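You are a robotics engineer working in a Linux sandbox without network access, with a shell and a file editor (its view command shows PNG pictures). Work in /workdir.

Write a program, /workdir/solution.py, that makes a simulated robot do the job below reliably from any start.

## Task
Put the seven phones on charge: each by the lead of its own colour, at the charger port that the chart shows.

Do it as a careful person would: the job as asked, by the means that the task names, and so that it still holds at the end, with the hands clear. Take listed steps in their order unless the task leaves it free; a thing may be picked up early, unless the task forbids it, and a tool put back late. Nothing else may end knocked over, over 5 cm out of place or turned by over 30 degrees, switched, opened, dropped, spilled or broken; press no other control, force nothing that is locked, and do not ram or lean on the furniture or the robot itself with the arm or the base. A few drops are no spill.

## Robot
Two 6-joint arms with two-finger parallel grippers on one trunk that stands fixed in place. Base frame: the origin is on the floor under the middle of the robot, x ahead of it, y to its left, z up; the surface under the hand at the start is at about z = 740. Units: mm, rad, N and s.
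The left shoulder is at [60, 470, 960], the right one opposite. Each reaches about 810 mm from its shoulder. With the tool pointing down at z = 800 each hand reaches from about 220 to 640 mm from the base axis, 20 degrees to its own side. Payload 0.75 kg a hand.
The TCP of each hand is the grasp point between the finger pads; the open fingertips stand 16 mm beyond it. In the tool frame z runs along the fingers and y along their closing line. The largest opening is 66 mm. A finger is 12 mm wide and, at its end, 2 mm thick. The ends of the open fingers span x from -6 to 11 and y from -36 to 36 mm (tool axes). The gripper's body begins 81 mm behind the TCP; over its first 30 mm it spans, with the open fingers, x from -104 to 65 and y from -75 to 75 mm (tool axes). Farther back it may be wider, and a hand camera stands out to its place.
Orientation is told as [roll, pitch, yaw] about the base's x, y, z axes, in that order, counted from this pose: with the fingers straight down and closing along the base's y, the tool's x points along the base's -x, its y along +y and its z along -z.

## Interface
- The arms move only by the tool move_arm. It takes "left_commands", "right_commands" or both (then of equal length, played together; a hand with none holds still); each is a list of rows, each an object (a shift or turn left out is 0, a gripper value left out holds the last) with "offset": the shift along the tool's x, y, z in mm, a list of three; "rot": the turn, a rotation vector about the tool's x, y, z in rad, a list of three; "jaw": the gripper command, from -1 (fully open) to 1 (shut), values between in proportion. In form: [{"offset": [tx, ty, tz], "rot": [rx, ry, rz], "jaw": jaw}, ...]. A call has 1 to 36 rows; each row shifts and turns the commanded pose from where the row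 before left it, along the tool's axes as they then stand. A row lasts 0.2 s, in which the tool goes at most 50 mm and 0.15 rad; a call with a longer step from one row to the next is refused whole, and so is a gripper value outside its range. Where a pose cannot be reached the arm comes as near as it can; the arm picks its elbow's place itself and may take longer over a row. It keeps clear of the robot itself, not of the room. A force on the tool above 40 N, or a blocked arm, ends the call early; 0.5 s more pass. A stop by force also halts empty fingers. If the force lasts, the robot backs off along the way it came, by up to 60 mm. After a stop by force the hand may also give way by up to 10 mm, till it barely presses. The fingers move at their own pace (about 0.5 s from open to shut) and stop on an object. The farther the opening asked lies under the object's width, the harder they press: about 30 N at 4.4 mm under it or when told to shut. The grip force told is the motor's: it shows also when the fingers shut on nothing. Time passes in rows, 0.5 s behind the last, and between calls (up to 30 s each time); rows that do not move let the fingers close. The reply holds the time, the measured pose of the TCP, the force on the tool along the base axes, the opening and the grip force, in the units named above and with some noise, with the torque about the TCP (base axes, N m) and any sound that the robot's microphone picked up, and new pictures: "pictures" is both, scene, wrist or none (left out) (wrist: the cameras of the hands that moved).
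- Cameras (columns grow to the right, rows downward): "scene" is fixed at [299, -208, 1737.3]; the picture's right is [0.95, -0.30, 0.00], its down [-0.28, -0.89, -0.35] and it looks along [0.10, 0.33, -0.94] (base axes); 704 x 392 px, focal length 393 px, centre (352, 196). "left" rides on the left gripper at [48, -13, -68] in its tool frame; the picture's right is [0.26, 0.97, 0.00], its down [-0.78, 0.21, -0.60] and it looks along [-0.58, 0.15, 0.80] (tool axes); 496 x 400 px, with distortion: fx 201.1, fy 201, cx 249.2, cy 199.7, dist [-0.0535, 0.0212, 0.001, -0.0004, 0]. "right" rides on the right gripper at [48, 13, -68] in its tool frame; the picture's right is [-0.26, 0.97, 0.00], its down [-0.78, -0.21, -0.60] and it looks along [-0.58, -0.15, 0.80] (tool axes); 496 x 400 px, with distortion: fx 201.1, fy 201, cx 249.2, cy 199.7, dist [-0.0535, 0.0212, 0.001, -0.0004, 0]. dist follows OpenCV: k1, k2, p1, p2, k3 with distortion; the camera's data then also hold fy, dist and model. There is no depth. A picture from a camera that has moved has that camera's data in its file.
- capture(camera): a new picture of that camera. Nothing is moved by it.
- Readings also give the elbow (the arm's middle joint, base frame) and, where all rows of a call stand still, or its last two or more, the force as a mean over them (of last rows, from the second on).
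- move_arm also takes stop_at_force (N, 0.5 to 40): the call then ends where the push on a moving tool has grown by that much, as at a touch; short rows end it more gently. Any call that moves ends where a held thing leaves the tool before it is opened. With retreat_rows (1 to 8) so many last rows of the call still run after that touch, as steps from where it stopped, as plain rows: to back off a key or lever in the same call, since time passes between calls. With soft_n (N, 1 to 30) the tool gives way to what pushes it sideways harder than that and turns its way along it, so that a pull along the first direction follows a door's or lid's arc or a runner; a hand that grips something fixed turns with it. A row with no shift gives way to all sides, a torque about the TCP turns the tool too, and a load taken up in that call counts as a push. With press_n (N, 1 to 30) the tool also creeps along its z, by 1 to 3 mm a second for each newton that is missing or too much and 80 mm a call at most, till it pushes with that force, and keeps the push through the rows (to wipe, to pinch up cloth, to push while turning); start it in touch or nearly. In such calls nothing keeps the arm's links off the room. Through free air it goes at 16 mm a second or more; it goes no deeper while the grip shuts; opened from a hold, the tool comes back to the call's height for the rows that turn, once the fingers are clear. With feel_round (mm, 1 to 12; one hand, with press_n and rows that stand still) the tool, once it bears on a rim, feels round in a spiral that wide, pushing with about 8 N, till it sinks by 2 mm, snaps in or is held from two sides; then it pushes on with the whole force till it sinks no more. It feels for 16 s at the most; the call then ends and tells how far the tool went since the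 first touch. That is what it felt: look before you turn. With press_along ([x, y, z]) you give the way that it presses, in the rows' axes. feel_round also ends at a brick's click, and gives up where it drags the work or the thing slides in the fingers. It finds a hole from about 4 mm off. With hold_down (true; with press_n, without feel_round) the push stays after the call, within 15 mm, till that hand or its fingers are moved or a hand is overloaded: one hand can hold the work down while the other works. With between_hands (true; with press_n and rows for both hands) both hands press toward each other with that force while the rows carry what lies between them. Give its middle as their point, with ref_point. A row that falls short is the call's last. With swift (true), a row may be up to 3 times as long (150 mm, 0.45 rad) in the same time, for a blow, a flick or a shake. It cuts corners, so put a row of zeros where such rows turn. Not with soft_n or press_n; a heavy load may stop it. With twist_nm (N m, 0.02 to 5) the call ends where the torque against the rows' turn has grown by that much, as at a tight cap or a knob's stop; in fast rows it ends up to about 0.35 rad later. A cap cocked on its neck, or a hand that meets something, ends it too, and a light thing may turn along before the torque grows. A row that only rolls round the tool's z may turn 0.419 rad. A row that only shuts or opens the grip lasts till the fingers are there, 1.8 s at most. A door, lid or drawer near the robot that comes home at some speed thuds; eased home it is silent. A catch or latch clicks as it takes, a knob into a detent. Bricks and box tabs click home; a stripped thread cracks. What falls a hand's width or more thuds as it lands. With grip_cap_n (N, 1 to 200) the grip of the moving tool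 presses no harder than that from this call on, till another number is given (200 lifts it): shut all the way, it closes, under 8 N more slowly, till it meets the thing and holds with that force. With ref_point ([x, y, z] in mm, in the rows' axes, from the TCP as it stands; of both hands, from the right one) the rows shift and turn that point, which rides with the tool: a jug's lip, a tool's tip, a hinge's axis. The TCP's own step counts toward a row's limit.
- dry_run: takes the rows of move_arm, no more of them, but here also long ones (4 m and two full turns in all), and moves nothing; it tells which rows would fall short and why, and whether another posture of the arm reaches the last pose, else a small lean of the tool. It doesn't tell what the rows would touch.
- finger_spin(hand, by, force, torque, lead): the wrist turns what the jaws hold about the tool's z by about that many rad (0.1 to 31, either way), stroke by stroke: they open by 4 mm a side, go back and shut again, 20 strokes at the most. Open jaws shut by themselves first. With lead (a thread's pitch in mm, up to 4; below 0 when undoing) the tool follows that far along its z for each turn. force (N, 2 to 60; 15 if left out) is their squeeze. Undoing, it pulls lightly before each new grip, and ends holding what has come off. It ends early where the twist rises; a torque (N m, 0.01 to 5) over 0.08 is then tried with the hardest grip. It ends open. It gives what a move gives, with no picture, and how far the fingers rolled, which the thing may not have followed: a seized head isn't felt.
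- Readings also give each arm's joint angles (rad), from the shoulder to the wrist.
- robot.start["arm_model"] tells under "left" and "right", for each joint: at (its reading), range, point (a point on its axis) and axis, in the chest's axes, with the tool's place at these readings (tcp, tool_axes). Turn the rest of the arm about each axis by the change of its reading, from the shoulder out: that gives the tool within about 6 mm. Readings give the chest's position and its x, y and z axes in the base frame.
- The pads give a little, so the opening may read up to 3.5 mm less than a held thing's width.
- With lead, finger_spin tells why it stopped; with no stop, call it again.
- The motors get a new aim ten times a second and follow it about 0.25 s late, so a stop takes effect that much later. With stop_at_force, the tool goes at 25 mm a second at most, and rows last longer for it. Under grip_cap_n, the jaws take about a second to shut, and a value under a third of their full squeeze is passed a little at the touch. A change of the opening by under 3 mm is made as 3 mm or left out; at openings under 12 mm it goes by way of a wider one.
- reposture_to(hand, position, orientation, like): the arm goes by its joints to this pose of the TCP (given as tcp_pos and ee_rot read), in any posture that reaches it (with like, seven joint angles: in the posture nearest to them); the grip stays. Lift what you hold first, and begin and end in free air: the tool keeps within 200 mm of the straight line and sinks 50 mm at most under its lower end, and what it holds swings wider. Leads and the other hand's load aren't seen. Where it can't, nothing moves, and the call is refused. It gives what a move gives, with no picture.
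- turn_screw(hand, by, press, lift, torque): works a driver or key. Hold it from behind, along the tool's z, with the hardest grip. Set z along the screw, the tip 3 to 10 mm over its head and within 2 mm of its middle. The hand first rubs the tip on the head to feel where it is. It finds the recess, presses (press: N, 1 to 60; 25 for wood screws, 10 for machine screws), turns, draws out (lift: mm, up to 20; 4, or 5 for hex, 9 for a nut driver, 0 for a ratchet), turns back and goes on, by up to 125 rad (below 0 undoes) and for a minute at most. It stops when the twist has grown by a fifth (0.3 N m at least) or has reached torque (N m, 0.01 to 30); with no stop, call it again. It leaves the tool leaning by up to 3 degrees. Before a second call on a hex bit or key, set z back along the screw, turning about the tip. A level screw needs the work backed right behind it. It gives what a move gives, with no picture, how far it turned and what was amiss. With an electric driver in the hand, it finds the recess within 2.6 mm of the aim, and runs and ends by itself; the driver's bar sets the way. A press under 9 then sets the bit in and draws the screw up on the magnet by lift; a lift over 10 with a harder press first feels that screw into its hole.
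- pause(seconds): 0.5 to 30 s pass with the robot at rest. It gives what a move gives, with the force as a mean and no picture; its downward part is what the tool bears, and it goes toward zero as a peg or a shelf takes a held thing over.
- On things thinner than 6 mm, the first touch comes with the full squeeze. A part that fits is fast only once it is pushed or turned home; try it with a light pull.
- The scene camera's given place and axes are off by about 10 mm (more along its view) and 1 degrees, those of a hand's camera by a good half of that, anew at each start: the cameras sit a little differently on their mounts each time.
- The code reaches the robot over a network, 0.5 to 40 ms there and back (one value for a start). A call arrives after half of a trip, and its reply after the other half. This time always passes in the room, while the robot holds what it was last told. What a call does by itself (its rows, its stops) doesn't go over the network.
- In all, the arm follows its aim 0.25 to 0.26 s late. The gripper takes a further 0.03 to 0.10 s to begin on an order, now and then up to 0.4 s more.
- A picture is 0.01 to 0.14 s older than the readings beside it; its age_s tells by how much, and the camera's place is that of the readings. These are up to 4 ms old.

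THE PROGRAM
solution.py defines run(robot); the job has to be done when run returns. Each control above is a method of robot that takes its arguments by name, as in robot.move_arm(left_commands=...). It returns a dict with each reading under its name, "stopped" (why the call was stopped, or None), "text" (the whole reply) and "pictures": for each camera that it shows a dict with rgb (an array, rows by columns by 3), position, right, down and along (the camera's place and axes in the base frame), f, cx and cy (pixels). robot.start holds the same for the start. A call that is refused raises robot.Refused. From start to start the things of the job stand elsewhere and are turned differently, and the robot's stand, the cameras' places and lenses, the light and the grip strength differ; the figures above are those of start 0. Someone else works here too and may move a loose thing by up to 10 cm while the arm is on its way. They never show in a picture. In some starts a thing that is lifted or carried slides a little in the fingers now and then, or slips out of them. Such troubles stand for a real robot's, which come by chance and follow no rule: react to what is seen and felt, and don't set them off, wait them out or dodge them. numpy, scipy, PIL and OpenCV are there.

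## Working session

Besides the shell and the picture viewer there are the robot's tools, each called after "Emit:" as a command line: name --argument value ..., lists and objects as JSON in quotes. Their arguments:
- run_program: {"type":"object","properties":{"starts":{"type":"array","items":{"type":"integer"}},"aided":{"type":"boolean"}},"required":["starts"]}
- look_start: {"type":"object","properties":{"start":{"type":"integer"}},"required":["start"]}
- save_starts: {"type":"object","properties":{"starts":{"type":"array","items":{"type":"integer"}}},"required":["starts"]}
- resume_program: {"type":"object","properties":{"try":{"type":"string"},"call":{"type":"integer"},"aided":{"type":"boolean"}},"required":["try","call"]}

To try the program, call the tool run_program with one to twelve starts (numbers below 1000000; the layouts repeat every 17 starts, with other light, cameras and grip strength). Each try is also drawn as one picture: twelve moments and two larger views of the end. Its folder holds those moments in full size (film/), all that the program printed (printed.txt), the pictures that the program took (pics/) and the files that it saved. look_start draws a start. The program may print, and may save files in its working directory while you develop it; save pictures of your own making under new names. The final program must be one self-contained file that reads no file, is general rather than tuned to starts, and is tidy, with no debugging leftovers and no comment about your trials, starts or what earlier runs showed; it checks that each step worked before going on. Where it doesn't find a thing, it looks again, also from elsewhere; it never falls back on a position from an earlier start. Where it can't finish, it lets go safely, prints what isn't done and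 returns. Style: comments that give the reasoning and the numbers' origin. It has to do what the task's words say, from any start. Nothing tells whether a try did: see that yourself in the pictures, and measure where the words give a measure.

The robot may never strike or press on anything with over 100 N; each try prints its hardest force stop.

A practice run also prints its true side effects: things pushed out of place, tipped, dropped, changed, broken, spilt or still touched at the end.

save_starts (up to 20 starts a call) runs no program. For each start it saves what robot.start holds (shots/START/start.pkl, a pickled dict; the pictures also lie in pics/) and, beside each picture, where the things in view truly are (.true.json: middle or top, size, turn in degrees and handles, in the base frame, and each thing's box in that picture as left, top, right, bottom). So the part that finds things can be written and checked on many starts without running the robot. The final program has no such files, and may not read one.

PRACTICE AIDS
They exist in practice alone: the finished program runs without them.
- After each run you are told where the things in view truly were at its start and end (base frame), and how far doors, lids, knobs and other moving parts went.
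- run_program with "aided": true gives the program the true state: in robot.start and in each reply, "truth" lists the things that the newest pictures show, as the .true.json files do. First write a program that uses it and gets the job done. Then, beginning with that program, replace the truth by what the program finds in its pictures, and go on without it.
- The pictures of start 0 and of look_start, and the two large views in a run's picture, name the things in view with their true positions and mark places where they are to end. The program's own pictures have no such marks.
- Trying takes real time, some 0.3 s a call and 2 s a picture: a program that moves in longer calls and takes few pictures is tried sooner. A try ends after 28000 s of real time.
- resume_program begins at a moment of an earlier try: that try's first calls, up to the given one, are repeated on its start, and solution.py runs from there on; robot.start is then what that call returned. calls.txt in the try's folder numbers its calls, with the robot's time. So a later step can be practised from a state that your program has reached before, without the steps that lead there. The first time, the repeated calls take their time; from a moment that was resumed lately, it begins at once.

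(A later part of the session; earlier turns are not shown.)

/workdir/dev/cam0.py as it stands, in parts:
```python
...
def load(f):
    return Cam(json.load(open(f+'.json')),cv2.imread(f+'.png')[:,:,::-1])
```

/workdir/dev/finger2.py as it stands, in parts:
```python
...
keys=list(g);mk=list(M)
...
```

```bash
cd /workdir; cat dev/kin.py; cat dev/stfit.py; cat dev/finger2.py; cat solution.py | tail -60
```

```text
import numpy as np
from scipy.spatial.transform import Rotation as Rot
R0=np.diag([-1.,1,-1])
def rpy(r,p,y): return Rot.from_euler('xyz',[r,p,y]).as_matrix()@R0
def rv(v): return Rot.from_rotvec(v).as_matrix()
def lg(R): return Rot.from_matrix(R).as_rotvec()
J6=[0,1,3,4,5,6]
class Kin:
    def __init__(s,start,side):
        m=start['arm_model'][side];c=np.array([0,0,960.])
        s.at=np.array(m['at'])[J6];s.pt=np.array(m['point'])[J6]+c;ax=np.array(m['axis'])[J6];s.ax=ax/np.linalg.norm(ax,axis=1)[:,None]
        s.tcp=np.array(m['tcp'])+c;s.R=Rot.from_matrix(np.array(m['tool_axes']).T).as_matrix()
    def fk(s,q,jac=False):
        R=np.eye(3);t=np.zeros(3);P=[];A=[]
        for i in range(6):
            P.append(R@s.pt[i]+t);A.append(R@s.ax[i])
            Ri=rv(s.ax[i]*(q[i]-s.at[i]));t=t+R@(s.pt[i]-Ri@s.pt[i]);R=R@Ri
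        p=R@s.tcp+t
        if jac:
            P=np.array(P);A=np.array(A)
            return p,R@s.R,np.vstack([np.cross(A,p-P).T,A.T])
        return p,R@s.R
    def ik(s,p,R,q):
        q=np.array(q,float)
        for _ in range(20):
            pp,RR,J=s.fk(q,True);e=np.r_[p-pp,lg(R@RR.T)]
            d=np.linalg.solve(J,e);q+=d*min(1,0.4/max(1e-9,abs(d).max()))
            if abs(d).max()<1e-7:break
        return q
import sys;sys.path.insert(0,'dev')
from core import *
import pickle,json
np.set_printoptions(suppress=True,linewidth=200,precision=2)
def loadpic(f):
    d=json.load(open(f+'.json'));d['rgb']=cv2.imread(f+'.png')[:,:,::-1];return Picture(d)
COL=np.array([[190,40,40],[220,215,205],[45,135,60],[220,180,40],[45,95,185],[130,60,165],[225,100,35]],float)
GREY=np.ones(3)/3
G0=dict(zp=18.5,bw=28.,bh=17.,hw=13.2,hh=5.7,xp=52.,y0=0.,zt=58.,zb=46.,sw=62.,sx=56.,lx0=77.,lx1=107.,lw=42.,zs=52.,kw=10.,kh=4.5,H=40.,dx=0.,dy=0.,ds=1.,fz=29.5,fs=0.42)
try: GL=pickle.load(open('dev/glyphs.pkl','rb'))
except: GL=None
def model(g):
    S=[]
    def seg(a,b,inw,tint,n,face,kind):
        a=np.array(a,float);b=np.array(b,float)
        for t in (np.arange(n)+.5)/n: S.append((a+(b-a)*t,unit(b-a),np.array(inw,float),tint,np.array(face,float),kind))
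    def frect(x,y,z,w,h,tint,kind,cut=0,nw=6,nh=3):
        for s in (1,-1):
            seg([x,y-w/2+cut,z+s*h/2],[x,y+w/2-cut,z+s*h/2],[0,0,-s],tint,nw,[-1,0,0],kind)
            seg([x,y+s*w/2,z-h/2+cut],[x,y+s*w/2,z+h/2-cut],[0,-s,0],tint,nh,[-1,0,0],kind)
    for k in range(7):
        y=46*(3-k)
        frect(0,y,g['zp'],g['bw'],g['bh'],GREY,0,2,8,5);frect(0,y,g['zp'],g['hw'],g['hh'],-GREY,1,1,4,2)
        seg([0,y-23,0],[0,y+23,0],[0,0,1],-GREY,4,[-1,0,0],2)
        if GL:
            for poly in GL[k]:
                for a,b in zip(poly,np.roll(poly,-1,0)):
                    L=np.linalg.norm(b-a)
                    if L<1.5: continue
                    t=(b-a)/L;n=np.array([-t[1],t[0]])
                    f=lambda u:np.array([g['dx']+u[1]*g['ds'],y+g['dy']-u[0]*g['ds'],g['H']])
                    seg(f(a),f(b),f(n)-f(n*0),GREY,max(1,int(L/3)),[0,0,1],3)
                    f=lambda u:np.array([0,y+g['dy']-u[0]*g['fs'],g['fz']+(u[1]-5)*g['fs']])
                    if L>3.5: seg(f(a),f(b),unit(f(n)-f(n*0)),GREY,max(1,int(L/6)),[-1,0,0],8)
        y=g['y0']+84*(3-k);c=COL[k]/COL[k].sum();ch=COL[k]-COL[k].mean();ch=ch/abs(ch).sum()*2 if k!=1 else GREY
        seg([g['sx'],y-22,g['zt']],[g['sx'],y+22,g['zt']],[-1,0,0],c,10,[0,0,1],4)
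        for s in (1,-1):
            seg([g['sx']+9,y+s*g['sw']/2,g['zt']],[g['sx']+80,y+s*g['sw']/2,g['zt']],[0,s,0],c,10,[0,0,1],4)
            seg([g['lx0']+2,y+s*g['lw']/2,g['zt']],[g['lx1']-2,y+s*g['lw']/2,g['zt']],[0,-s,0],GREY,6,[0,0,1],5)
        seg([g['lx0'],y-19,g['zt']],[g['lx0'],y+19,g['zt']],[1,0,0],GREY,8,[0,0,1],5)
        seg([g['lx1'],y-19,g['zt']],[g['lx1'],y+19,g['zt']],[-1,0,0],GREY,8,[0,0,1],5)
        if k!=1: seg([g['xp'],y-22,g['zb']],[g['xp'],y+22,g['zb']],[0,0,1],ch,8,[-1,0,0],6)
        frect(g['xp'],y,g['zs'],g['kw'],g['kh'],-c,7,0.8,4,2)
    return [np.array(a) for a in zip(*S)]
if __name__=='__main__':
    fs,p,R,_=pickle.load(open('dev/sfm.pkl','rb'));pics=[loadpic(f) for f in fs];mask={}
    for side in ['left','right']:
        g=np.array([c.rgb.max(2) for f,c in zip(fs,pics) if side in f]);m=(np.percentile(g,85,axis=0)<85).astype(np.uint8)
        mask[side]=1-cv2.dilate(cv2.morphologyEx(m,cv2.MORPH_OPEN,np.ones((3,3))),np.ones((7,7)))
    good=[i for i,f in enumerate(fs) if not any(k in f for k in ['000','026','027','030','031','034','050'])]
    S=Pose(turn([0.009,0.02,0]),[501.2,140.6,746.5]).inv()
    T={i:S@Pose(R[i],p[i]) for i in good};g=dict(G0)
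    try: g,T=pickle.load(open('dev/st.pkl','rb'));g={**G0,**g}
    except: pass
    keys=[k for k in g if GL or k not in('H','dx','dy','ds','fz','fs')]
    for reach in [5,4,3,3,2,2,2,1.5,1.5,1.5]:
        P,Tn,I,W,Fn,kind=model(g);dP=[(model({**g,k:g[k]+.01})[0]-P)/.01 for k in keys]
        n=len(keys)+6*len(good);H=np.eye(n)*1e-6;H[:len(keys),:len(keys)]+=np.eye(len(keys))*0.1;b=np.zeros(n);allr=[]
        for j,i in enumerate(good):
            pic=pics[i];f=lambda Q,t=T[i]:pic.pixels(t.inv()(Q));uv=f(P);tg=unit(f(P+.1*Tn)-uv);nr=tg[:,::-1]*[1,-1];nr*=np.sign(((f(P+.1*I)-uv)*nr).sum(1))[:,None]
            view=T[i].p-P;d=np.linalg.norm(view,axis=1);cs=(view*Fn).sum(1)/d
            hz=P[:,2]+(T[i].p[2]-P[:,2])*(P[:,0]-np.array([[2],[40]]))/np.maximum(P[:,0]-T[i].p[0],1)
            ok=pic.inside(uv)&(cs>0.25)&(sample(mask['left' if 'left' in fs[i] else 'right'],uv[:,None])[:,0]>0)&((P[:,0]<45)|(hz.min(0)>42))
            sc=((f(P+.1*I)-uv)*nr).sum(1)*10
            ok&=sc>np.array([.35,.6,.3,.5,.5,.3,.5,.9,1.0])[kind]
            if ok.sum()<10: continue
            off,con=find_edges(pic.rgb,uv[ok],nr[ok],W[ok],reach)
            J=np.zeros((ok.sum(),n))
            for a,dd in enumerate(dP): J[:,a]=((f(P[ok]+.01*dd[ok])-uv[ok])*nr[ok]).sum(1)/.01
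            for a in range(6):
                e=np.eye(6)[a]*(.01 if a<3 else 1e-4);J[:,len(keys)+6*j+a]=((f(P[ok],T[i].moved(e))-uv[ok])*nr[ok]).sum(1)/e[a]
            w=(con>4)*np.minimum(1,con/15)/(1+(off/(reach*.3))**2)
            H+=J.T@(J*w[:,None]);b+=J.T@(w*off);allr.append(np.c_[off,con,kind[ok]])
        d=np.linalg.solve(H,b)
        for a,k in enumerate(keys): g[k]+=d[a]
        for j,i in enumerate(good): T[i]=T[i].moved(d[len(keys)+6*j:][:6])
        A=np.vstack(allr)
    print({k:round(float(v),2) for k,v in g.items()})
    for k in range(9):
        m=(A[:,2]==k)&(A[:,1]>4)
        if m.any():print(k,m.sum(),(A[:,2]==k).sum(),np.median(A[m,0]).round(2),np.median(abs(A[m,0])).round(2),np.median(A[m,1]).round())
    pickle.dump((g,T),open('dev/st.pkl','wb'))
    ims=[]
    for i in [good[k] for k in (3,9,14,26)]:
        im=cv2.resize(pics[i].rgb[:,:,::-1],None,fx=2,fy=2).astype(np.uint8)
        for u in pics[i].pixels(T[i].inv()(P)): cv2.circle(im,(int(u[0]*2+1),int(u[1]*2+1)),1,(255,255,0),-1)
        ims.append(im[::-1,::-1][200:700])
    cv2.imwrite('v/a.png',np.vstack([np.hstack(ims[:2]),np.hstack(ims[2:])]))
import sys;sys.path.insert(0,'dev')
from stfit import *
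import glob
def mount0(side):
    s=1 if side=='left' else -1
    return Pose(Rotation.from_matrix(np.array([[.256*s,.9667,0],[-.7756,.2054*s,-.597],[-.5771,.1527*s,.8023]]).T).as_matrix(),[47.6,-12.8*s,-67.9])
V=[]
for s in range(17):
    st=pickle.load(open(f'shots/{s}/start.pkl','rb'))
    for side in ('left','right'): V.append([(s,side),Picture(st['pictures'][side]),st[side+'_opening']])
for l in pickle.load(open('runs/005_start3/log.pkl','rb')):
    if l['tag']=='f' and l['r'][l['side']+'_opening']>5: V.append([(3,l['side']),Picture(l['r']['pictures'][l['side']]),l['r'][l['side']+'_opening']])
for f in sys.argv[1:]:
  for l in pickle.load(open(f'runs/{f}/log.pkl','rb')):
    if l['tag']=='f' and l['r'][l['side']+'_opening']>5: V.append([(int(f.split('start')[1]),l['side']),Picture(l['r']['pictures'][l['side']]),l['r'][l['side']+'_opening']])
g=dict(a0=-4.,a1=-18.,b0=4.,b1=14.,t0=2.,t1=12.,c0=4.,c1=18.,ya=0.,yc=0.,y0=0.)
def model(g,op,side):
    S=[];cs=-1 if side=='left' else 1
    for s in (1,-1):
        def seg(a,b,inw,n,k):
            a=np.array(a,float);b=np.array(b,float);f=np.array([1,s,1])
            for t in (np.arange(n)+.5)/n: S.append(((a+(b-a)*t+[0,op/2+g['y0'],0])*f,unit(b-a)*f,np.array(inw,float)*f,k))
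        near=s==cs
        if not near or op>60:
            seg([g['a0'],0,16],[g['a1'],g['ya'],-34],[1,1,0],25,0)
            seg([g['a0']+1,0,16],[g['c0']-1,0,16],[0,1,-1],5,1)
        elif op<20: seg([g['c0'],0,16],[g['c1'],g['yc'],-34],[0,1,0],20,2)
        seg([g['b0'],g['t0'],16],[g['b1'],g['t1'],-14],[-1,0,-1],20,3)
    return [np.array(a) for a in zip(*S)]
M={}
for key,pic,op in V:
    if key in M: continue
    P,Tn,I,k=model(g,op,key[1]);gray=cv2.GaussianBlur(np.log(pic.rgb.max(2)+20),(0,0),2);best=[]
    for d in np.mgrid[-10:11:2,-10:11:2,-10:11:2].reshape(3,-1).T:
        T=mount0(key[1]).moved(np.r_[d,0,0,0]).inv();uv=pic.pixels(T(P));tg=unit(pic.pixels(T(P+.1*Tn))-uv);nr=tg[:,::-1]*[1,-1];nr*=np.sign(((pic.pixels(T(P+.1*I))-uv)*nr).sum(1))[:,None]
        best.append(((sample(gray,(uv-4*nr)[:,None])-sample(gray,(uv+4*nr)[:,None])).mean()-1e-3*(d**2).sum(),tuple(d)))
    M[key]=np.r_[max(best)[1],0,0,0].astype(float)
keys=list(g);mk=list(M)
for reach in [20,15,12,10,8,6,5,4,3,3,2,2,2]:
    n=len(keys)+6*len(mk);pw=np.r_[np.full(len(keys),1e-3),np.tile([1/5.]*3+[1/.01]*3,len(mk))**2*.3];H=np.diag(pw);b=-pw*np.r_[np.zeros(len(keys)),np.concatenate([M[k] for k in mk])];A=[]
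    for key,pic,op in V:
        P,Tn,I,kind=model(g,op,key[1]);f=lambda Q,m=M[key]:pic.pixels(mount0(key[1]).moved(m).inv()(Q))
        uv=f(P);tg=unit(f(P+.1*Tn)-uv);nr=tg[:,::-1]*[1,-1];nr*=np.sign(((f(P+.1*I)-uv)*nr).sum(1))[:,None]
        off,con=find_edges(pic.rgb,uv,nr,np.tile(-GREY,(len(P),1)),reach);J=np.zeros((len(P),n));j=len(keys)+6*mk.index(key)
        for a,k in enumerate(keys): J[:,a]=((f(model({**g,k:g[k]+.01},op,key[1])[0])-uv)*nr).sum(1)/.01
        for a in range(6):
            e=np.eye(6)[a]*(.01 if a<3 else 1e-4);J[:,j+a]=((f(P,M[key]+e)-uv)*nr).sum(1)/e[a]
        w=pic.inside(uv)*(con>10)/(1+(off/(reach*.3))**2);H+=J.T@(J*w[:,None]);b+=J.T@(w*off);A.append(np.c_[off,con*pic.inside(uv),kind])
    d=np.linalg.solve(H,b)
    for a,k in enumerate(keys): g[k]+=d[a]
    for j,k in enumerate(mk): M[k]+=d[len(keys)+6*j:][:6]
print({k:round(float(v),2) for k,v in g.items()});A=np.vstack(A)
for k in range(4):
    m=(A[:,2]==k)&(A[:,1]>10);print(k,m.sum(),(A[:,2]==k).sum(),np.median(A[m,0]).round(2),np.median(abs(A[m,0])).round(2))
X=np.array([M[k] for k in mk])*np.r_[1,1,1,57,57,57];print(X.mean(0),X.std(0),X.min(0),X.max(0));print([(k,M[k][:3].round(1).tolist()) for k in mk])
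ims=[]
for key,pic,op in V[:4]+V[-12:]:
    im=pic.rgb[:,:,::-1].astype(np.uint8).copy()
    for u in pic.pixels(mount0(key[1]).moved(M[key]).inv()(model(g,op,key[1])[0])): cv2.circle(im,(int(u[0]+.5),int(u[1]+.5)),1,(255,255,0),-1)
    ims.append(im[::-1,::-1][:300])
cv2.imwrite('v/a.png',np.vstack([np.hstack(ims[i:i+4]) for i in range(0,16,4)]))
import numpy as np, cv2, pickle, time, os
from scipy.spatial.transform import Rotation as Rot
R0=np.diag([-1.,1,-1])
def rpy(r,p,y): return Rot.from_euler('xyz',[r,p,y]).as_matrix()@R0
LOG=[]
class Arm:
    def __init__(s,robot,side):
        s.robot=robot;s.side=side;s.take(robot.start);s.cp=s.p.copy();s.cR=s.R.copy()
    def take(s,r):
        s.r=r;s.p=np.array(r[s.side+'_tcp_pos']);s.R=rpy(*r[s.side+'_ee_rot'])
    def rows(s,p,R,jaw=None,step=40,n=None):
        d=np.array(p,float)-s.cp;rv=Rot.from_matrix(s.cR.T@R).as_rotvec()
        n=n or max(1,int(np.ceil(max(np.linalg.norm(d)/step,np.linalg.norm(rv)/0.12))))
        rows=[];Rc=s.cR
        for i in range(n):
            row={'offset':(Rc.T@d/n).tolist(),'rot':(rv/n).tolist()}
            if jaw is not None: row['jaw']=jaw
            rows.append(row);Rc=Rc@Rot.from_rotvec(rv/n).as_matrix()
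        s.cp=np.array(p,float);s.cR=R
        return rows
    def call(s,rows,tag='',**k):
        r=s.robot.move_arm(**{s.side+'_commands':rows},**k);s.take(r)
        e=Rot.from_matrix(s.R@s.cR.T).as_rotvec()
        print(tag,s.side,'t',r['clock'],'cmd',s.cp.round(1),'err',(s.p-s.cp).round(1),np.degrees(e).round(2),'F',r[s.side+'_force'],'op',r[s.side+'_opening'],r[s.side+'_grasp_force'],r['stopped'])
        LOG.append(dict(tag=tag,side=s.side,cp=s.cp.copy(),cR=s.cR.copy(),r=r))
        return r
    def go(s,p,R,jaw=None,tag='',step=40,n=None,**k):
        return s.call(s.rows(p,R,jaw,step,n),tag,**k)
def dump():
    pickle.dump(LOG,open('log.pkl','wb'))
def run(robot):
    L=Arm(robot,'left');Rr=Arm(robot,'right')
    D=rpy(0,0,0)
    def T(t,yaw=0): return rpy(0,-np.radians(t),np.radians(yaw))
    Rr.go([300,-450,1000],D,tag='park')
    L.go([300,500,1000],D,tag='park',pictures='scene')
    for A,p in ((L,[400,400,840]),(Rr,[370,-150,840])):
        A.go(p,T(-20),tag='f',pictures='wrist')
        for j in (0.1,0.55): A.go(p,T(-20),jaw=j,n=3,tag='f',pictures='wrist')
        A.go([300,np.sign(p[1])*450,1000],D,jaw=-1)
    for p,R in [([430,150,920],T(50)),([430,300,900],T(40,-15)),([450,350,830],T(30)),([500,300,850],T(35)),([500,150,850],T(35)),([490,20,850],T(40)),([440,30,800],T(35)),([440,150,800],T(35)),([440,240,800],T(35)),
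                ([380,250,800],T(30,-30)),([380,100,800],T(30,30)),([350,150,850],T(15,0)),([400,420,800],T(30,-30)),([450,200,900],T(5,0)),([300,500,1000],D)]:
        L.go(p,R,tag='s',pictures='wrist' if p[2]<1000 else 'none')
    for p,R in [([430,0,920],T(50)),([430,-150,900],T(40,15)),([500,-150,850],T(35)),([490,0,850],T(40)),([440,0,800],T(35)),([440,-50,800],T(35)),([380,-150,800],T(30,30)),([380,-20,800],T(30,-20)),([350,-50,850],T(15,0))]:
        Rr.go(p,R,tag='s',pictures='wrist')
    pickle.dump(robot.start,open('start.pkl','wb'))
    dump()
```

View /workdir/start0/pics/000_scene.png

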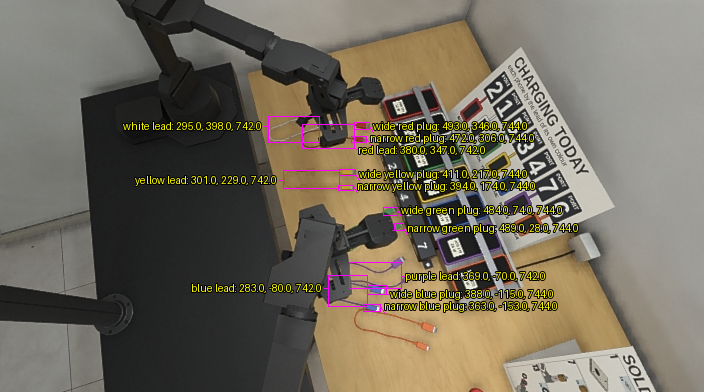

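```bash
cd /workdir; cat dev/mont.py; ls runs/007_start2 runs/007_start2/pics; python dev/finger2.py 007_start2 007_start7 007_start8 007_start10 007_start14; cat shots/2/pics/*scene.true.json | head -c 2500
```

```text
import sys,cv2,numpy as np
# usage: mont.py out cols scale [rot] files...
out,cols,sc=sys.argv[1],int(sys.argv[2]),float(sys.argv[3]);fs=sys.argv[4:]
ims=[]
for f in fs:
    im=cv2.imread(f)
    if ('left' in f or 'right' in f) and im.shape[:2]==(400,496): im=cv2.rotate(im,cv2.ROTATE_180)
    im=cv2.resize(im,None,fx=sc,fy=sc,interpolation=cv2.INTER_CUBIC if sc>1 else cv2.INTER_AREA)
    cv2.putText(im,f.split('/')[-1][:-4],(5,18),0,0.6,(0,255,255),2);ims.append(im)
h=max(i.shape[0] for i in ims);w=max(i.shape[1] for i in ims)
ims=[cv2.copyMakeBorder(i,0,h-i.shape[0],0,w-i.shape[1],0) for i in ims]
while len(ims)%cols: ims.append(np.zeros_like(ims[0]))
cv2.imwrite(out,np.vstack([np.hstack(ims[i:i+cols]) for i in range(0,len(ims),cols)]))
runs/007_start2:
calls.txt
film
film.png
log.pkl
pics
printed.txt
solution.py
start.pkl

runs/007_start2/pics:
000_left.json
000_left.png
000_right.json
000_right.png
000_scene.json
000_scene.png
002_scene.json
002_scene.png
003_left.json
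003_left.png
004_left.json
004_left.png
005_left.json
005_left.png
008_right.json
008_right.png
009_right.json
009_right.png
010_right.json
010_right.png
013_left.json
013_left.png
014_left.json
014_left.png
016_left.json
016_left.png
017_left.json
017_left.png
018_left.json
018_left.png
019_left.json
019_left.png
020_left.json
020_left.png
022_left.json
022_left.png
023_left.json
023_left.png
024_left.json
024_left.png
025_left.json
025_left.png
027_left.json
027_left.png
028_left.json
028_left.png
029_left.json
029_left.png
032_right.json
032_right.png
034_right.json
034_right.png
035_right.json
035_right.png
036_right.json
036_right.png
037_right.json
037_right.png
038_right.json
038_right.png
040_right.json
040_right.png
041_right.json
041_right.png
042_right.json
042_right.png
{'a0': -1.52, 'a1': -19.54, 'b0': 8.95, 'b1': 15.02, 't0': 2.54, 't1': 15.68, 'c0': -3.68, 'c1': 15.18, 'ya': 5.04, 'yc': 4.05, 'y0': 0.04}
0 2484 3000 0.01 0.08
1 413 600 0.5 0.78
2 174 280 -0.04 0.52
3 2703 2960 0.0 0.08
[-0.    0.32  0.51  0.3   0.03 -0.22] [4.31 4.08 5.76 1.22 0.62 0.71] [-11.57  -9.06 -13.84  -0.62  -0.63  -3.51] [ 9.2   7.36 13.45  6.79  2.1   0.68]
[((0, 'left'), [3.5, -3.3, -2.2]), ((0, 'right'), [2.9, -1.4, 2.6]), ((1, 'left'), [1.3, -6.8, -3.9]), ((1, 'right'), [-3.0, -2.3, 7.1]), ((2, 'left'), [-4.6, -0.1, 5.3]), ((2, 'right'), [-2.4, 7.3, -3.7]), ((3, 'left'), [-2.8, 1.4, -13.8]), ((3, 'right'), [-4.4, -3.1, 5.0]), ((4, 'left'), [-0.1, 4.6, 3.1]), ((4, 'right'), [1.7, 6.3, 1.4]), ((5, 'left'), [3.0, -0.5, -2.7]), ((5, 'right'), [-1.4, 6.6, 3.7]), ((6, 'left'), [3.5, -5.4, -4.9]), ((6, 'right'), [9.2, 7.4, -7.0]), ((7, 'left'), [4.5, -0.6, -4.7]), ((7, 'right'), [-5.2, -3.1, 12.2]), ((8, 'left'), [-11.6, 1.0, -3.3]), ((8, 'right'), [3.3, 2.8, -5.0]), ((9, 'left'), [-1.9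, 0.5, 0.1]), ((9, 'right'), [-5.3, -9.1, 0.6]), ((10, 'left'), [2.2, 4.9, 0.4]), ((10, 'right'), [4.4, -0.6, 13.5]), ((11, 'left'), [0.8, 1.6, -2.5]), ((11, 'right'), [-2.6, -4.0, 1.4]), ((12, 'left'), [-2.3, 0.1, -4.9]), ((12, 'right'), [1.0, -3.5, 6.5]), ((13, 'left'), [-7.4, -2.7, -8.1]), ((13, 'right'), [5.0, 3.2, -5.2]), ((14, 'left'), [5.6, -1.2, 8.0]), ((14, 'right'), [-2.8, 5.1, 0.6]), ((15, 'left'), [-0.9, 7.0, 4.2]), ((15, 'right'), [4.9, -1.5, 4.9]), ((16, 'left'), [4.7, -0.6, 4.3]), ((16, 'right'), [-2.7, 0.7, 4.1])]
{"time_s": 0.0, "things": [{"name": "red lead", "centre": [339.0, 298.0, 742.0], "corners": [[424.0, 307.0, 744.0], [279.0, 328.0, 742.0], [275.0, 290.0, 742.0], [417.0, 262.0, 744.0]], "top_z": 744.0, "box": [291, 159, 344, 187]}, {"name": "wide red plug", "centre": [449.0, 303.0, 744.0], "size": [17.0, 9.0, 37.0], "yaw": -99.0, "tilt": 90, "foot_top_z": [740.0, 749.0], "box": [339, 154, 354, 162]}, {"name": "narrow red plug", "centre": [440.0, 258.0, 744.0], "size": [13.0, 8.0, 32.0], "yaw": -99.0, "tilt": 90, "foot_top_z": [740.0, 748.0], "box": [343, 168, 357, 174]}, {"name": "white lead", "centre": [412.0, 377.0, 742.0], "corners": [[492.0, 408.0, 744.0], [465.0, 445.0, 744.0], [349.0, 351.0, 742.0], [368.0, 324.0, 742.0]], "top_z": 744.0, "box": [310, 130, 341, 164]}, {"name": "wide white plug", "centre": [485.0, 460.0, 744.0], "size": [17.0, 9.0, 37.0], "yaw": -54.0, "tilt": 90, "foot_top_z": [740.0, 749.0]}, {"name": "green lead", "centre": [379.0, 160.0, 743.0], "corners": [[464.0, 160.0, 744.0], [319.0, 194.0, 746.0], [310.0, 162.0, 742.0], [452.0, 115.0, 744.0]], "top_z": 746.0, "box": [322, 194, 378, 216]}, {"name": "wide green plug", "centre": [488.0, 154.0, 744.0], "size": [17.0, 9.0, 37.0], "yaw": -104.0, "tilt": 90, "foot_top_z":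 [740.0, 749.0], "box": [374, 189, 390, 197]}, {"name": "yellow lead", "centre": [286.0, 169.0, 743.0], "corners": [[367.0, 153.0, 745.0], [369.0, 198.0, 744.0], [217.0, 180.0, 742.0], [221.0, 147.0, 742.0]], "top_z": 745.0, "box": [293, 198, 346, 238]}, {"name": "wide yellow plug", "centre": [395.0, 200.0, 744.0], "size": [17.0, 9.0, 37.0], "yaw": -85.0, "tilt": 90, "foot_top_z": [740.0, 749.0], "box": [338, 188, 353, 199]}, {"name": "narrow yellow plug", "centre": [390.0, 154.0, 744.0], "size": [13.0, 8.0, 32.0], "yaw": -85.0, "tilt": 88, "foot_top_z": [740.0, 749.0], "box": [346, 203, 359, 212]}, {"name": "blue lead", "centre": [305.0, -131.0, 742.0], "corners": [[390.0, -129.0, 744.0], [377.0, -85.0, 744.0], [239.0, -131.0, 742.0], [249.0, -167.0, 742.0]], "top_z": 744.0, "box": [361, 286, 403, 340]}, {"name": "wide blue plug", "centre": [401.0, -78.0, 744.0], "size": [17.0, 9.0, 37.0], "yaw": -74.0, "tilt": 90, "foot_top_z": [740.0, 749.0], "box": [390, 273, 404, 287]}, {"name": "narrow blue plug", "centre": [412.0, -123.0, 744.0], "size": [13.0, 8.0, 32.0], "yaw": -74.0, "tilt": 90, "foot_top_z": [740.0, 748.0], "box": [402, 287, 415, 300]}, {"name": "purple lead", "centre": [295.0, -28.0, 742.0], "corners": [
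```

View /workdir/v/a.png

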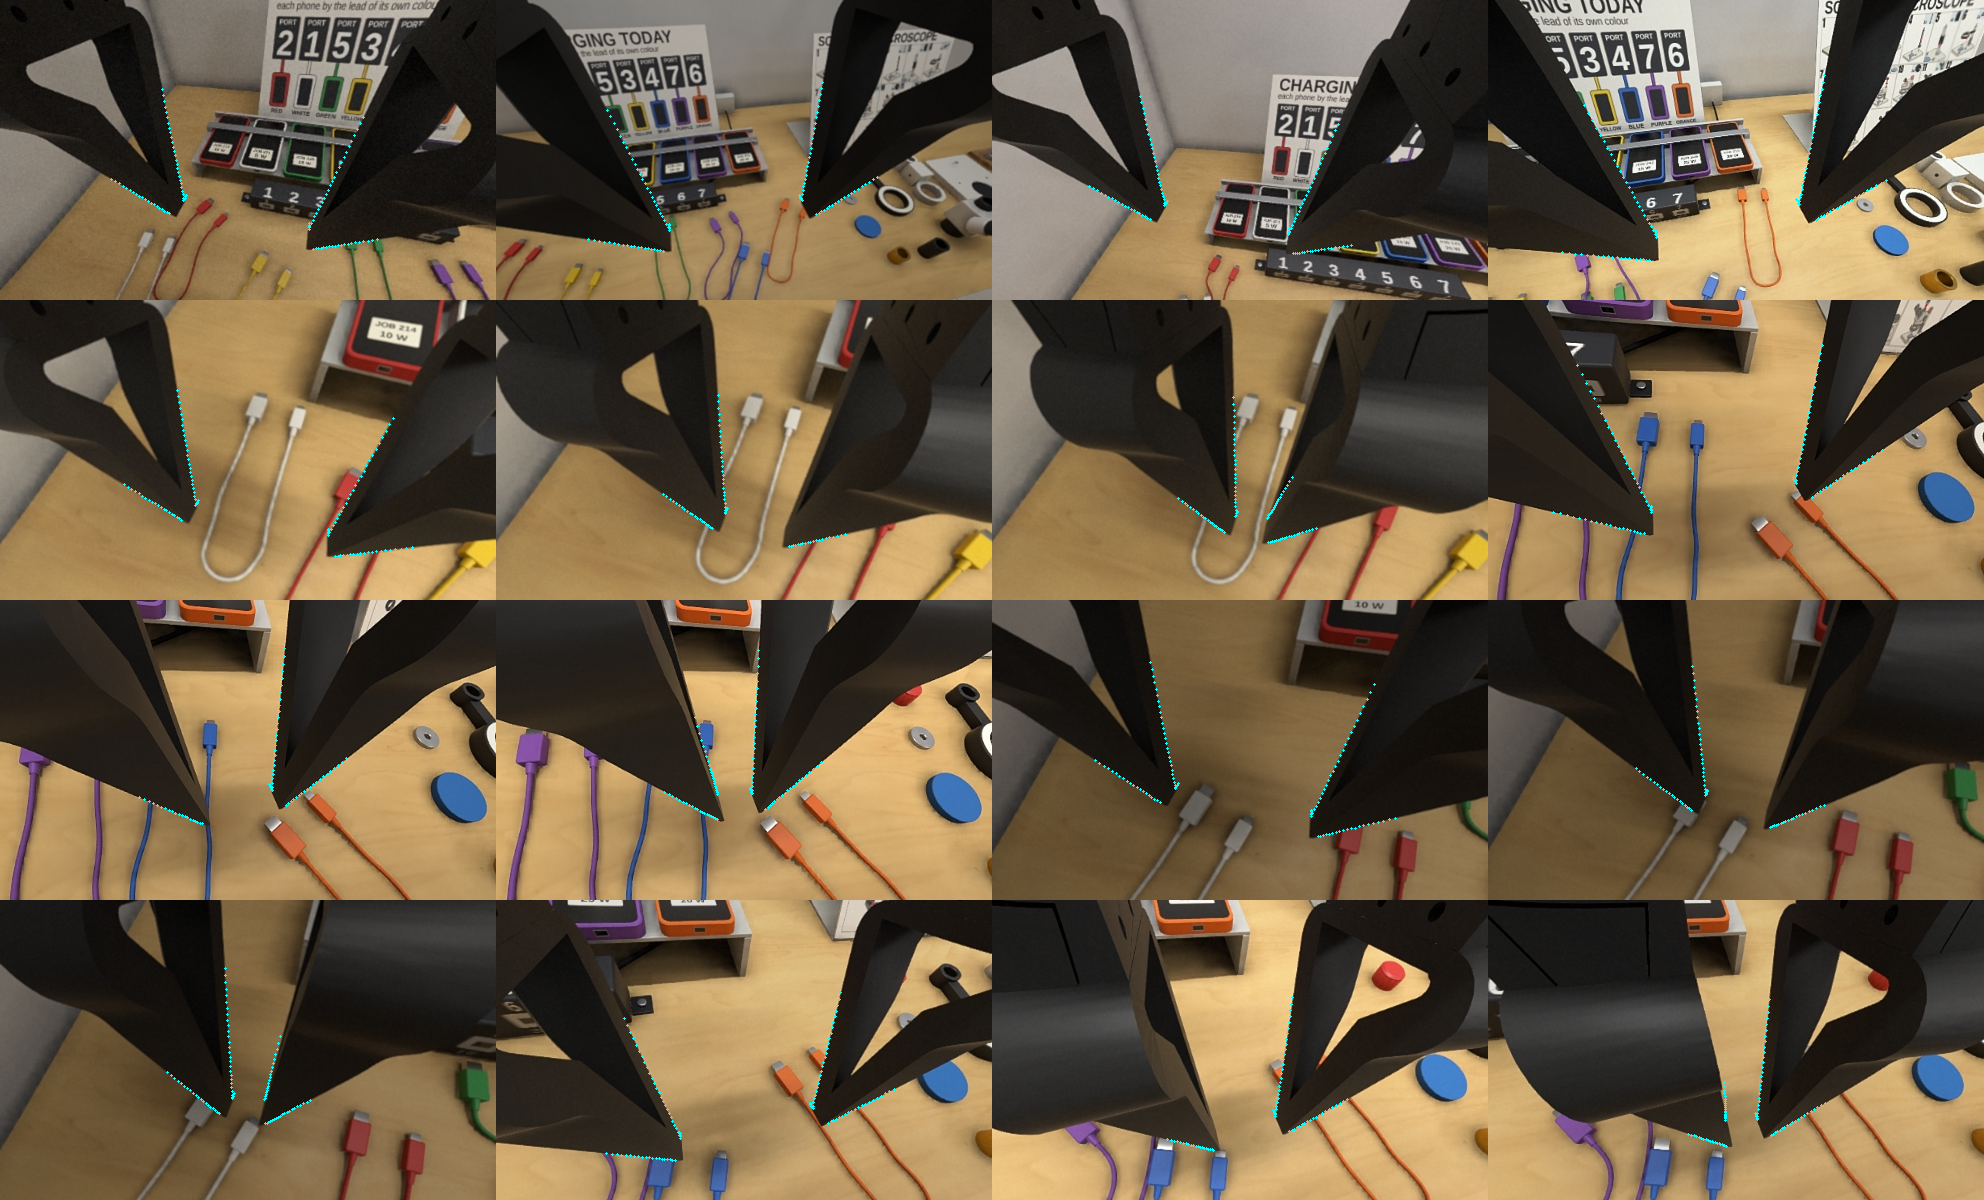

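```bash
cd /workdir; python dev/mont.py v/b.png 3 1.3 runs/007_start2/pics/0{03,04,05}_left.png runs/007_start2/pics/0{08,09,10}_right.png
```

```text
(no output)
```

View /workdir/v/b.png

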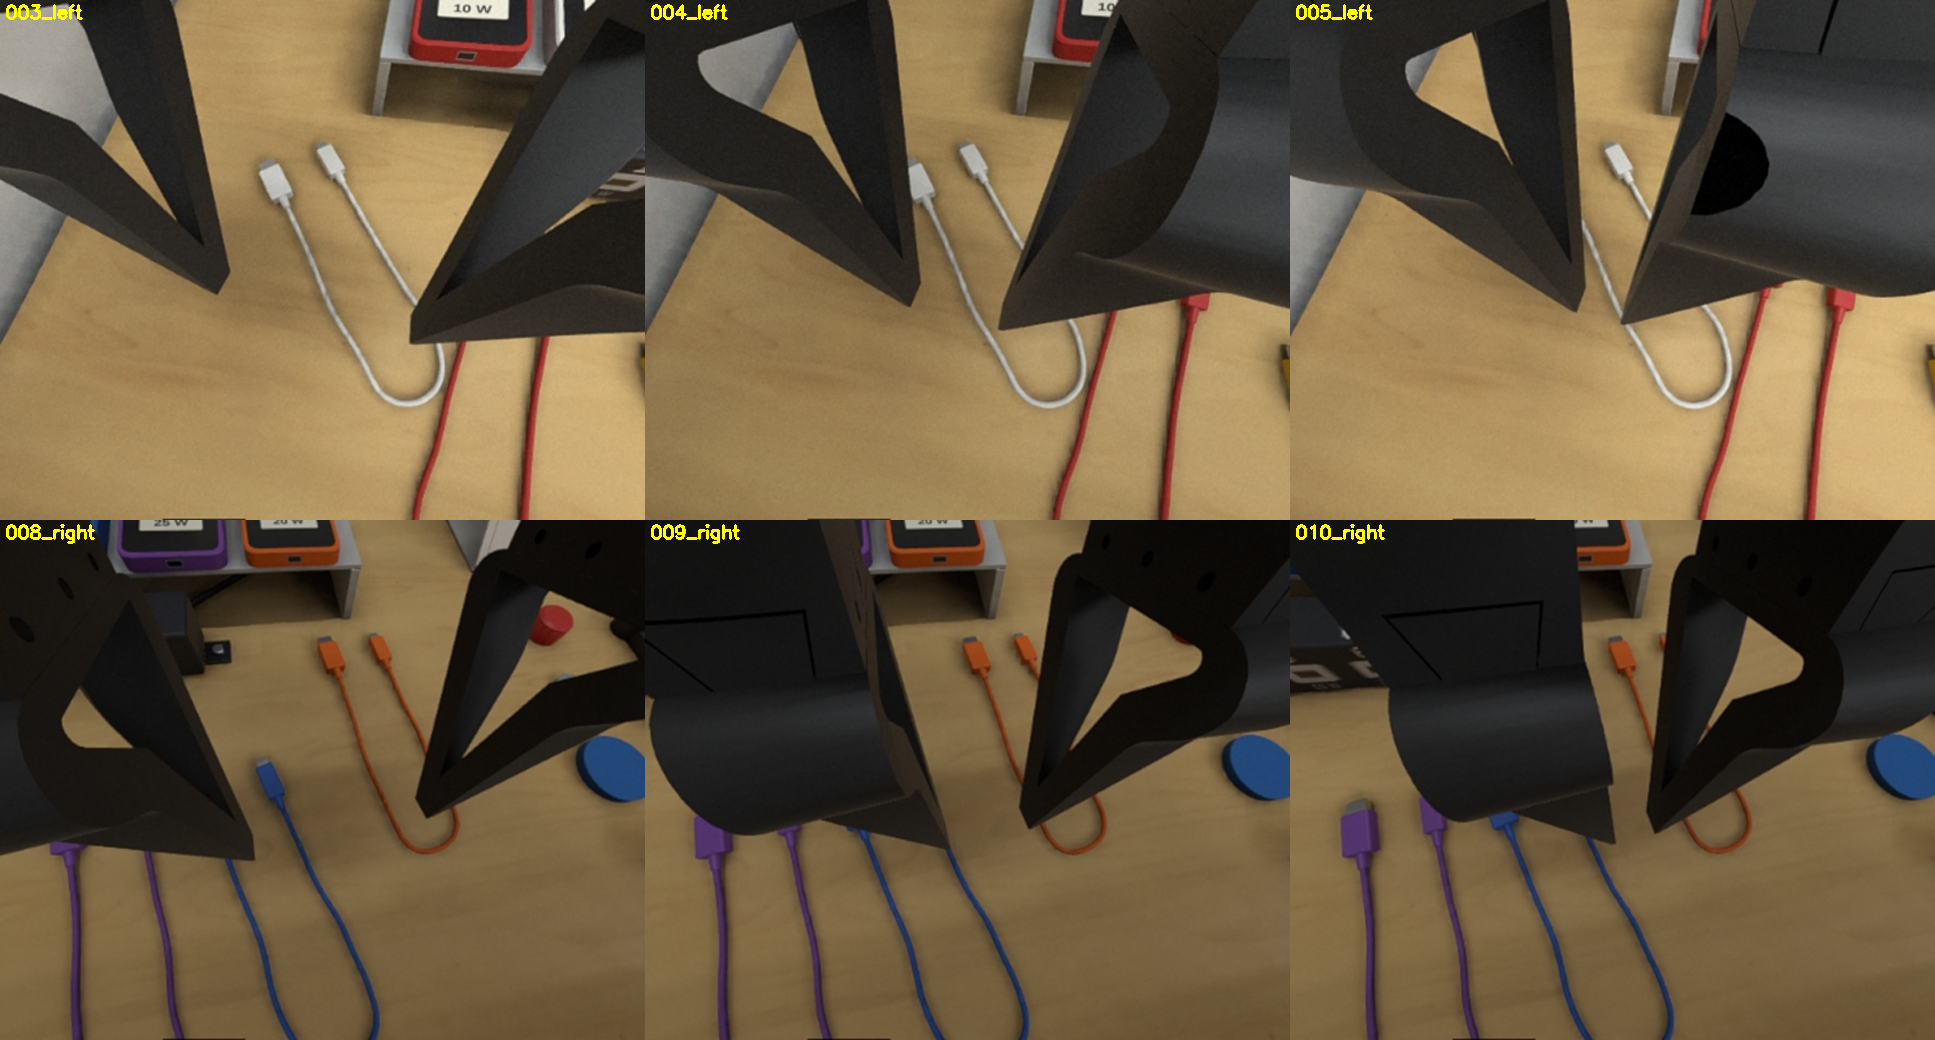

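```bash
cd /workdir; sed -e "s/^        elif op<20.*$//" -e "s/c0=4\./c0=8./" -e "s/seg(\[g\['a0'\]+1,0,16\],\[g\['c0'\]-1,0,16\],\[0,1,-1\],5,1)/seg([g['a0']+2,0,16],[7,0,16],[0,1,-1],5,1)/" -e "s/a0=-4\./a0=-1.5/; s/b0=4\./b0=8.5/; s/t1=12\./t1=15.6/; s/ya=0\./ya=4.8/" dev/finger2.py > dev/finger3.py; python dev/finger3.py 007_start2 007_start7 007_start8 007_start10 007_start14 | cut -c1-400; python - <<'E'
import pickle,numpy as np
s=pickle.load(open('/workdir/shots/0/start.pkl','rb'))
print(s['arm_model']['left']['range'],s['arm_model']['right']['range']);print(s.keys())
import sys;sys.path.insert(0,'/workdir/dev')
GL=pickle.load(open('/workdir/dev/glyphs.pkl','rb'))
for g in GL: print([np.round(p,1).tolist() for p in g])
E
```

```text
{'a0': -0.42, 'a1': -18.73, 'b0': 9.29, 'b1': 15.27, 't0': 2.14, 't1': 15.29, 'c0': 8.0, 'c1': 18.0, 'ya': 5.1, 'yc': 0.0, 'y0': -0.12}
0 2653 3000 0.01 0.07
1 573 600 0.01 0.08
2 0 0 nan nan
3 2867 2960 -0.0 0.07
[-0.    0.83  1.32  0.11  0.01 -0.1 ] [4.57 4.14 5.56 0.54 0.27 0.37] [-10.59  -9.01  -8.36  -0.68  -0.44  -0.98] [ 9.46  7.5  12.14  2.26  0.66  0.82]
[((0, 'left'), [3.9, -3.2, -3.6]), ((0, 'right'), [3.2, -1.2, 1.2]), ((1, 'left'), [1.6, -6.9, -5.1]), ((1, 'right'), [-2.6, -2.2, 6.0]), ((2, 'left'), [-4.2, 0.1, 4.0]), ((2, 'right'), [-2.0, 7.0, -5.0]), ((3, 'left'), [-7.4, -0.0, 10.8]), ((3, 'right'), [-4.1, -3.1, 3.6]), ((4, 'left'), [0.3, 4.5, 1.9]), ((4, 'right'), [2.0, 6.6, 0.2]), ((5, 'left'), [3.3, -0.4, -4.0]), ((5, 'right'), [-1.1, 6.7
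[[-3.05433, 3.05433], [-1.81514, 1.22173], [0.0, 0.0], [0.03491, 3.10669], [-3.05433, 3.05433], [-1.8326, 2.19911], [-3.05433, 3.05433]] [[-3.05433, 3.05433], [-1.81514, 1.22173], [0.0, 0.0], [0.03491, 3.10669], [-3.05433, 3.05433], [-1.8326, 2.19911], [-3.05433, 3.05433]]
dict_keys(['stopped', 'text', 'clock', 'left_tcp_pos', 'left_ee_rot', 'left_force', 'left_ft_torque', 'left_opening', 'left_grasp_force', 'left_joint angles', 'left_elbow', 'right_tcp_pos', 'right_ee_rot', 'right_force', 'right_ft_torque', 'right_opening', 'right_grasp_force', 'right_joint angles', 'right_elbow', 'chest position', 'chest axes', 'pictures', 'arm_model'])
[[[-1.4, 26.1], [-7.0, 22.4], [-6.8, 19.2], [-1.8, 22.1], [-1.5, 7.6], [-6.9, 7.5], [-6.7, 4.4], [7.4, 4.4], [7.3, 7.4], [2.9, 7.5], [2.4, 8.5], [2.6, 25.9]]]
[[[-3.7, 25.8], [-6.6, 23.4], [-7.6, 19.9], [-3.7, 19.6], [-2.1, 22.2], [0.1, 22.6], [2.3, 21.4], [2.2, 18.3], [-7.0, 9.4], [-7.9, 4.7], [6.8, 4.6], [6.8, 8.0], [-3.5, 8.1], [5.6, 16.0], [6.9, 20.1], [5.7, 24.1], [1.7, 26.2]]]
[[[-1.2, 26.4], [-5.8, 24.6], [-7.9, 20.4], [-4.0, 19.9], [-1.5, 22.7], [2.1, 22.0], [2.3, 18.0], [-2.6, 16.8], [-2.5, 14.1], [2.8, 13.0], [2.8, 8.5], [-1.5, 7.5], [-4.2, 10.7], [-7.9, 10.4], [-7.0, 7.3], [-4.4, 5.1], [0.6, 4.3], [5.4, 5.8], [7.3, 9.8], [6.4, 13.5], [3.5, 15.6], [6.6, 18.5], [6.5, 22.7], [3.9, 25.5]]]
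[[[0.7, 26.1], [-8.3, 12.1], [-8.2, 8.9], [1.3, 8.8], [1.4, 4.5], [5.2, 4.5], [5.4, 8.6], [8.1, 8.9], [8.1, 11.8], [5.3, 12.2], [5.5, 26.0]], [[1.3, 21.4], [1.4, 12.0], [-5.1, 11.9]]]
[[[-6.5, 26.1], [-7.1, 14.0], [-3.6, 13.9], [-1.2, 15.4], [1.3, 15.3], [3.1, 13.4], [3.1, 10.0], [1.3, 7.8], [-2.1, 7.9], [-4.1, 10.3], [-7.9, 9.9], [-6.3, 6.3], [-2.2, 4.4], [3.6, 5.0], [7.2, 8.8], [7.1, 15.2], [3.2, 18.9], [-2.9, 18.3], [-2.7, 22.1], [-1.9, 22.7], [6.1, 22.8], [6.3, 25.6], [5.3, 26.1]]]
[[[1.2, 26.3], [-2.9, 25.6], [-5.7, 23.2], [-7.3, 19.2], [-7.5, 12.3], [-5.8, 7.2], [-2.4, 4.7], [2.2, 4.6], [5.8, 6.7], [7.2, 10.7], [6.6, 15.2], [4.0, 17.8], [0.4, 18.4], [-3.5, 16.7], [-2.9, 20.3], [-1.2, 22.5], [1.2, 22.5], [3.2, 20.6], [6.7, 21.3], [4.9, 24.9]], [[-0.7, 15.1], [2.0, 14.5], [3.0, 12.0], [2.6, 8.8], [0.3, 7.5], [-2.0, 8.2], [-3.2, 10.5], [-3.0, 13.7]]]
[[[7.0, 26.2], [-6.4, 26.3], [-7.6, 25.6], [-7.5, 22.5], [2.8, 22.4], [-3.0, 12.3], [-4.6, 4.6], [-0.3, 4.6], [1.4, 12.7], [7.2, 23.0]]]
numpy/_core/fromnumeric.py:3860: RuntimeWarning: Mean of empty slice.
  return _methods._mean(a, axis=axis, dtype=dtype,
numpy/_core/_methods.py:144: RuntimeWarning: invalid value encountered in scalar divide
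  ret = ret.dtype.type(ret / rcount)
```

```bash
cd /workdir; python dev/mont.py v/b.png 4 1 runs/007_start7/pics/0{13,14,17,20,22,25,29}_left.png runs/007_start7/pics/0{32,35,38,40}_right.png runs/007_start10/pics/013_left.png; ls runs/007_start7/pics | grep png | tr '\n' ' '
```

```text
000_left.png 000_right.png 000_scene.png 002_scene.png 003_left.png 004_left.png 005_left.png 008_right.png 009_right.png 010_right.png 013_left.png 014_left.png 015_left.png 017_left.png 018_left.png 019_left.png 020_left.png 021_left.png 023_left.png 024_left.png 025_left.png 026_left.png 028_left.png 029_left.png 032_right.png 033_right.png 034_right.png 036_right.png 037_right.png 038_right.png 039_right.png 040_right.png 042_right.png [ WARN:0@0.044] global loadsave.cpp:275 findDecoder imread_('runs/007_start7/pics/022_left.png'): can't open/read file: check file path/integrity
Traceback (most recent call last):
  File "/workdir/dev/mont.py", line 7, in <module>
    if ('left' in f or 'right' in f) and im.shape[:2]==(400,496): im=cv2.rotate(im,cv2.ROTATE_180)
                                         ^^^^^^^^
AttributeError: 'NoneType' object has no attribute 'shape'
```

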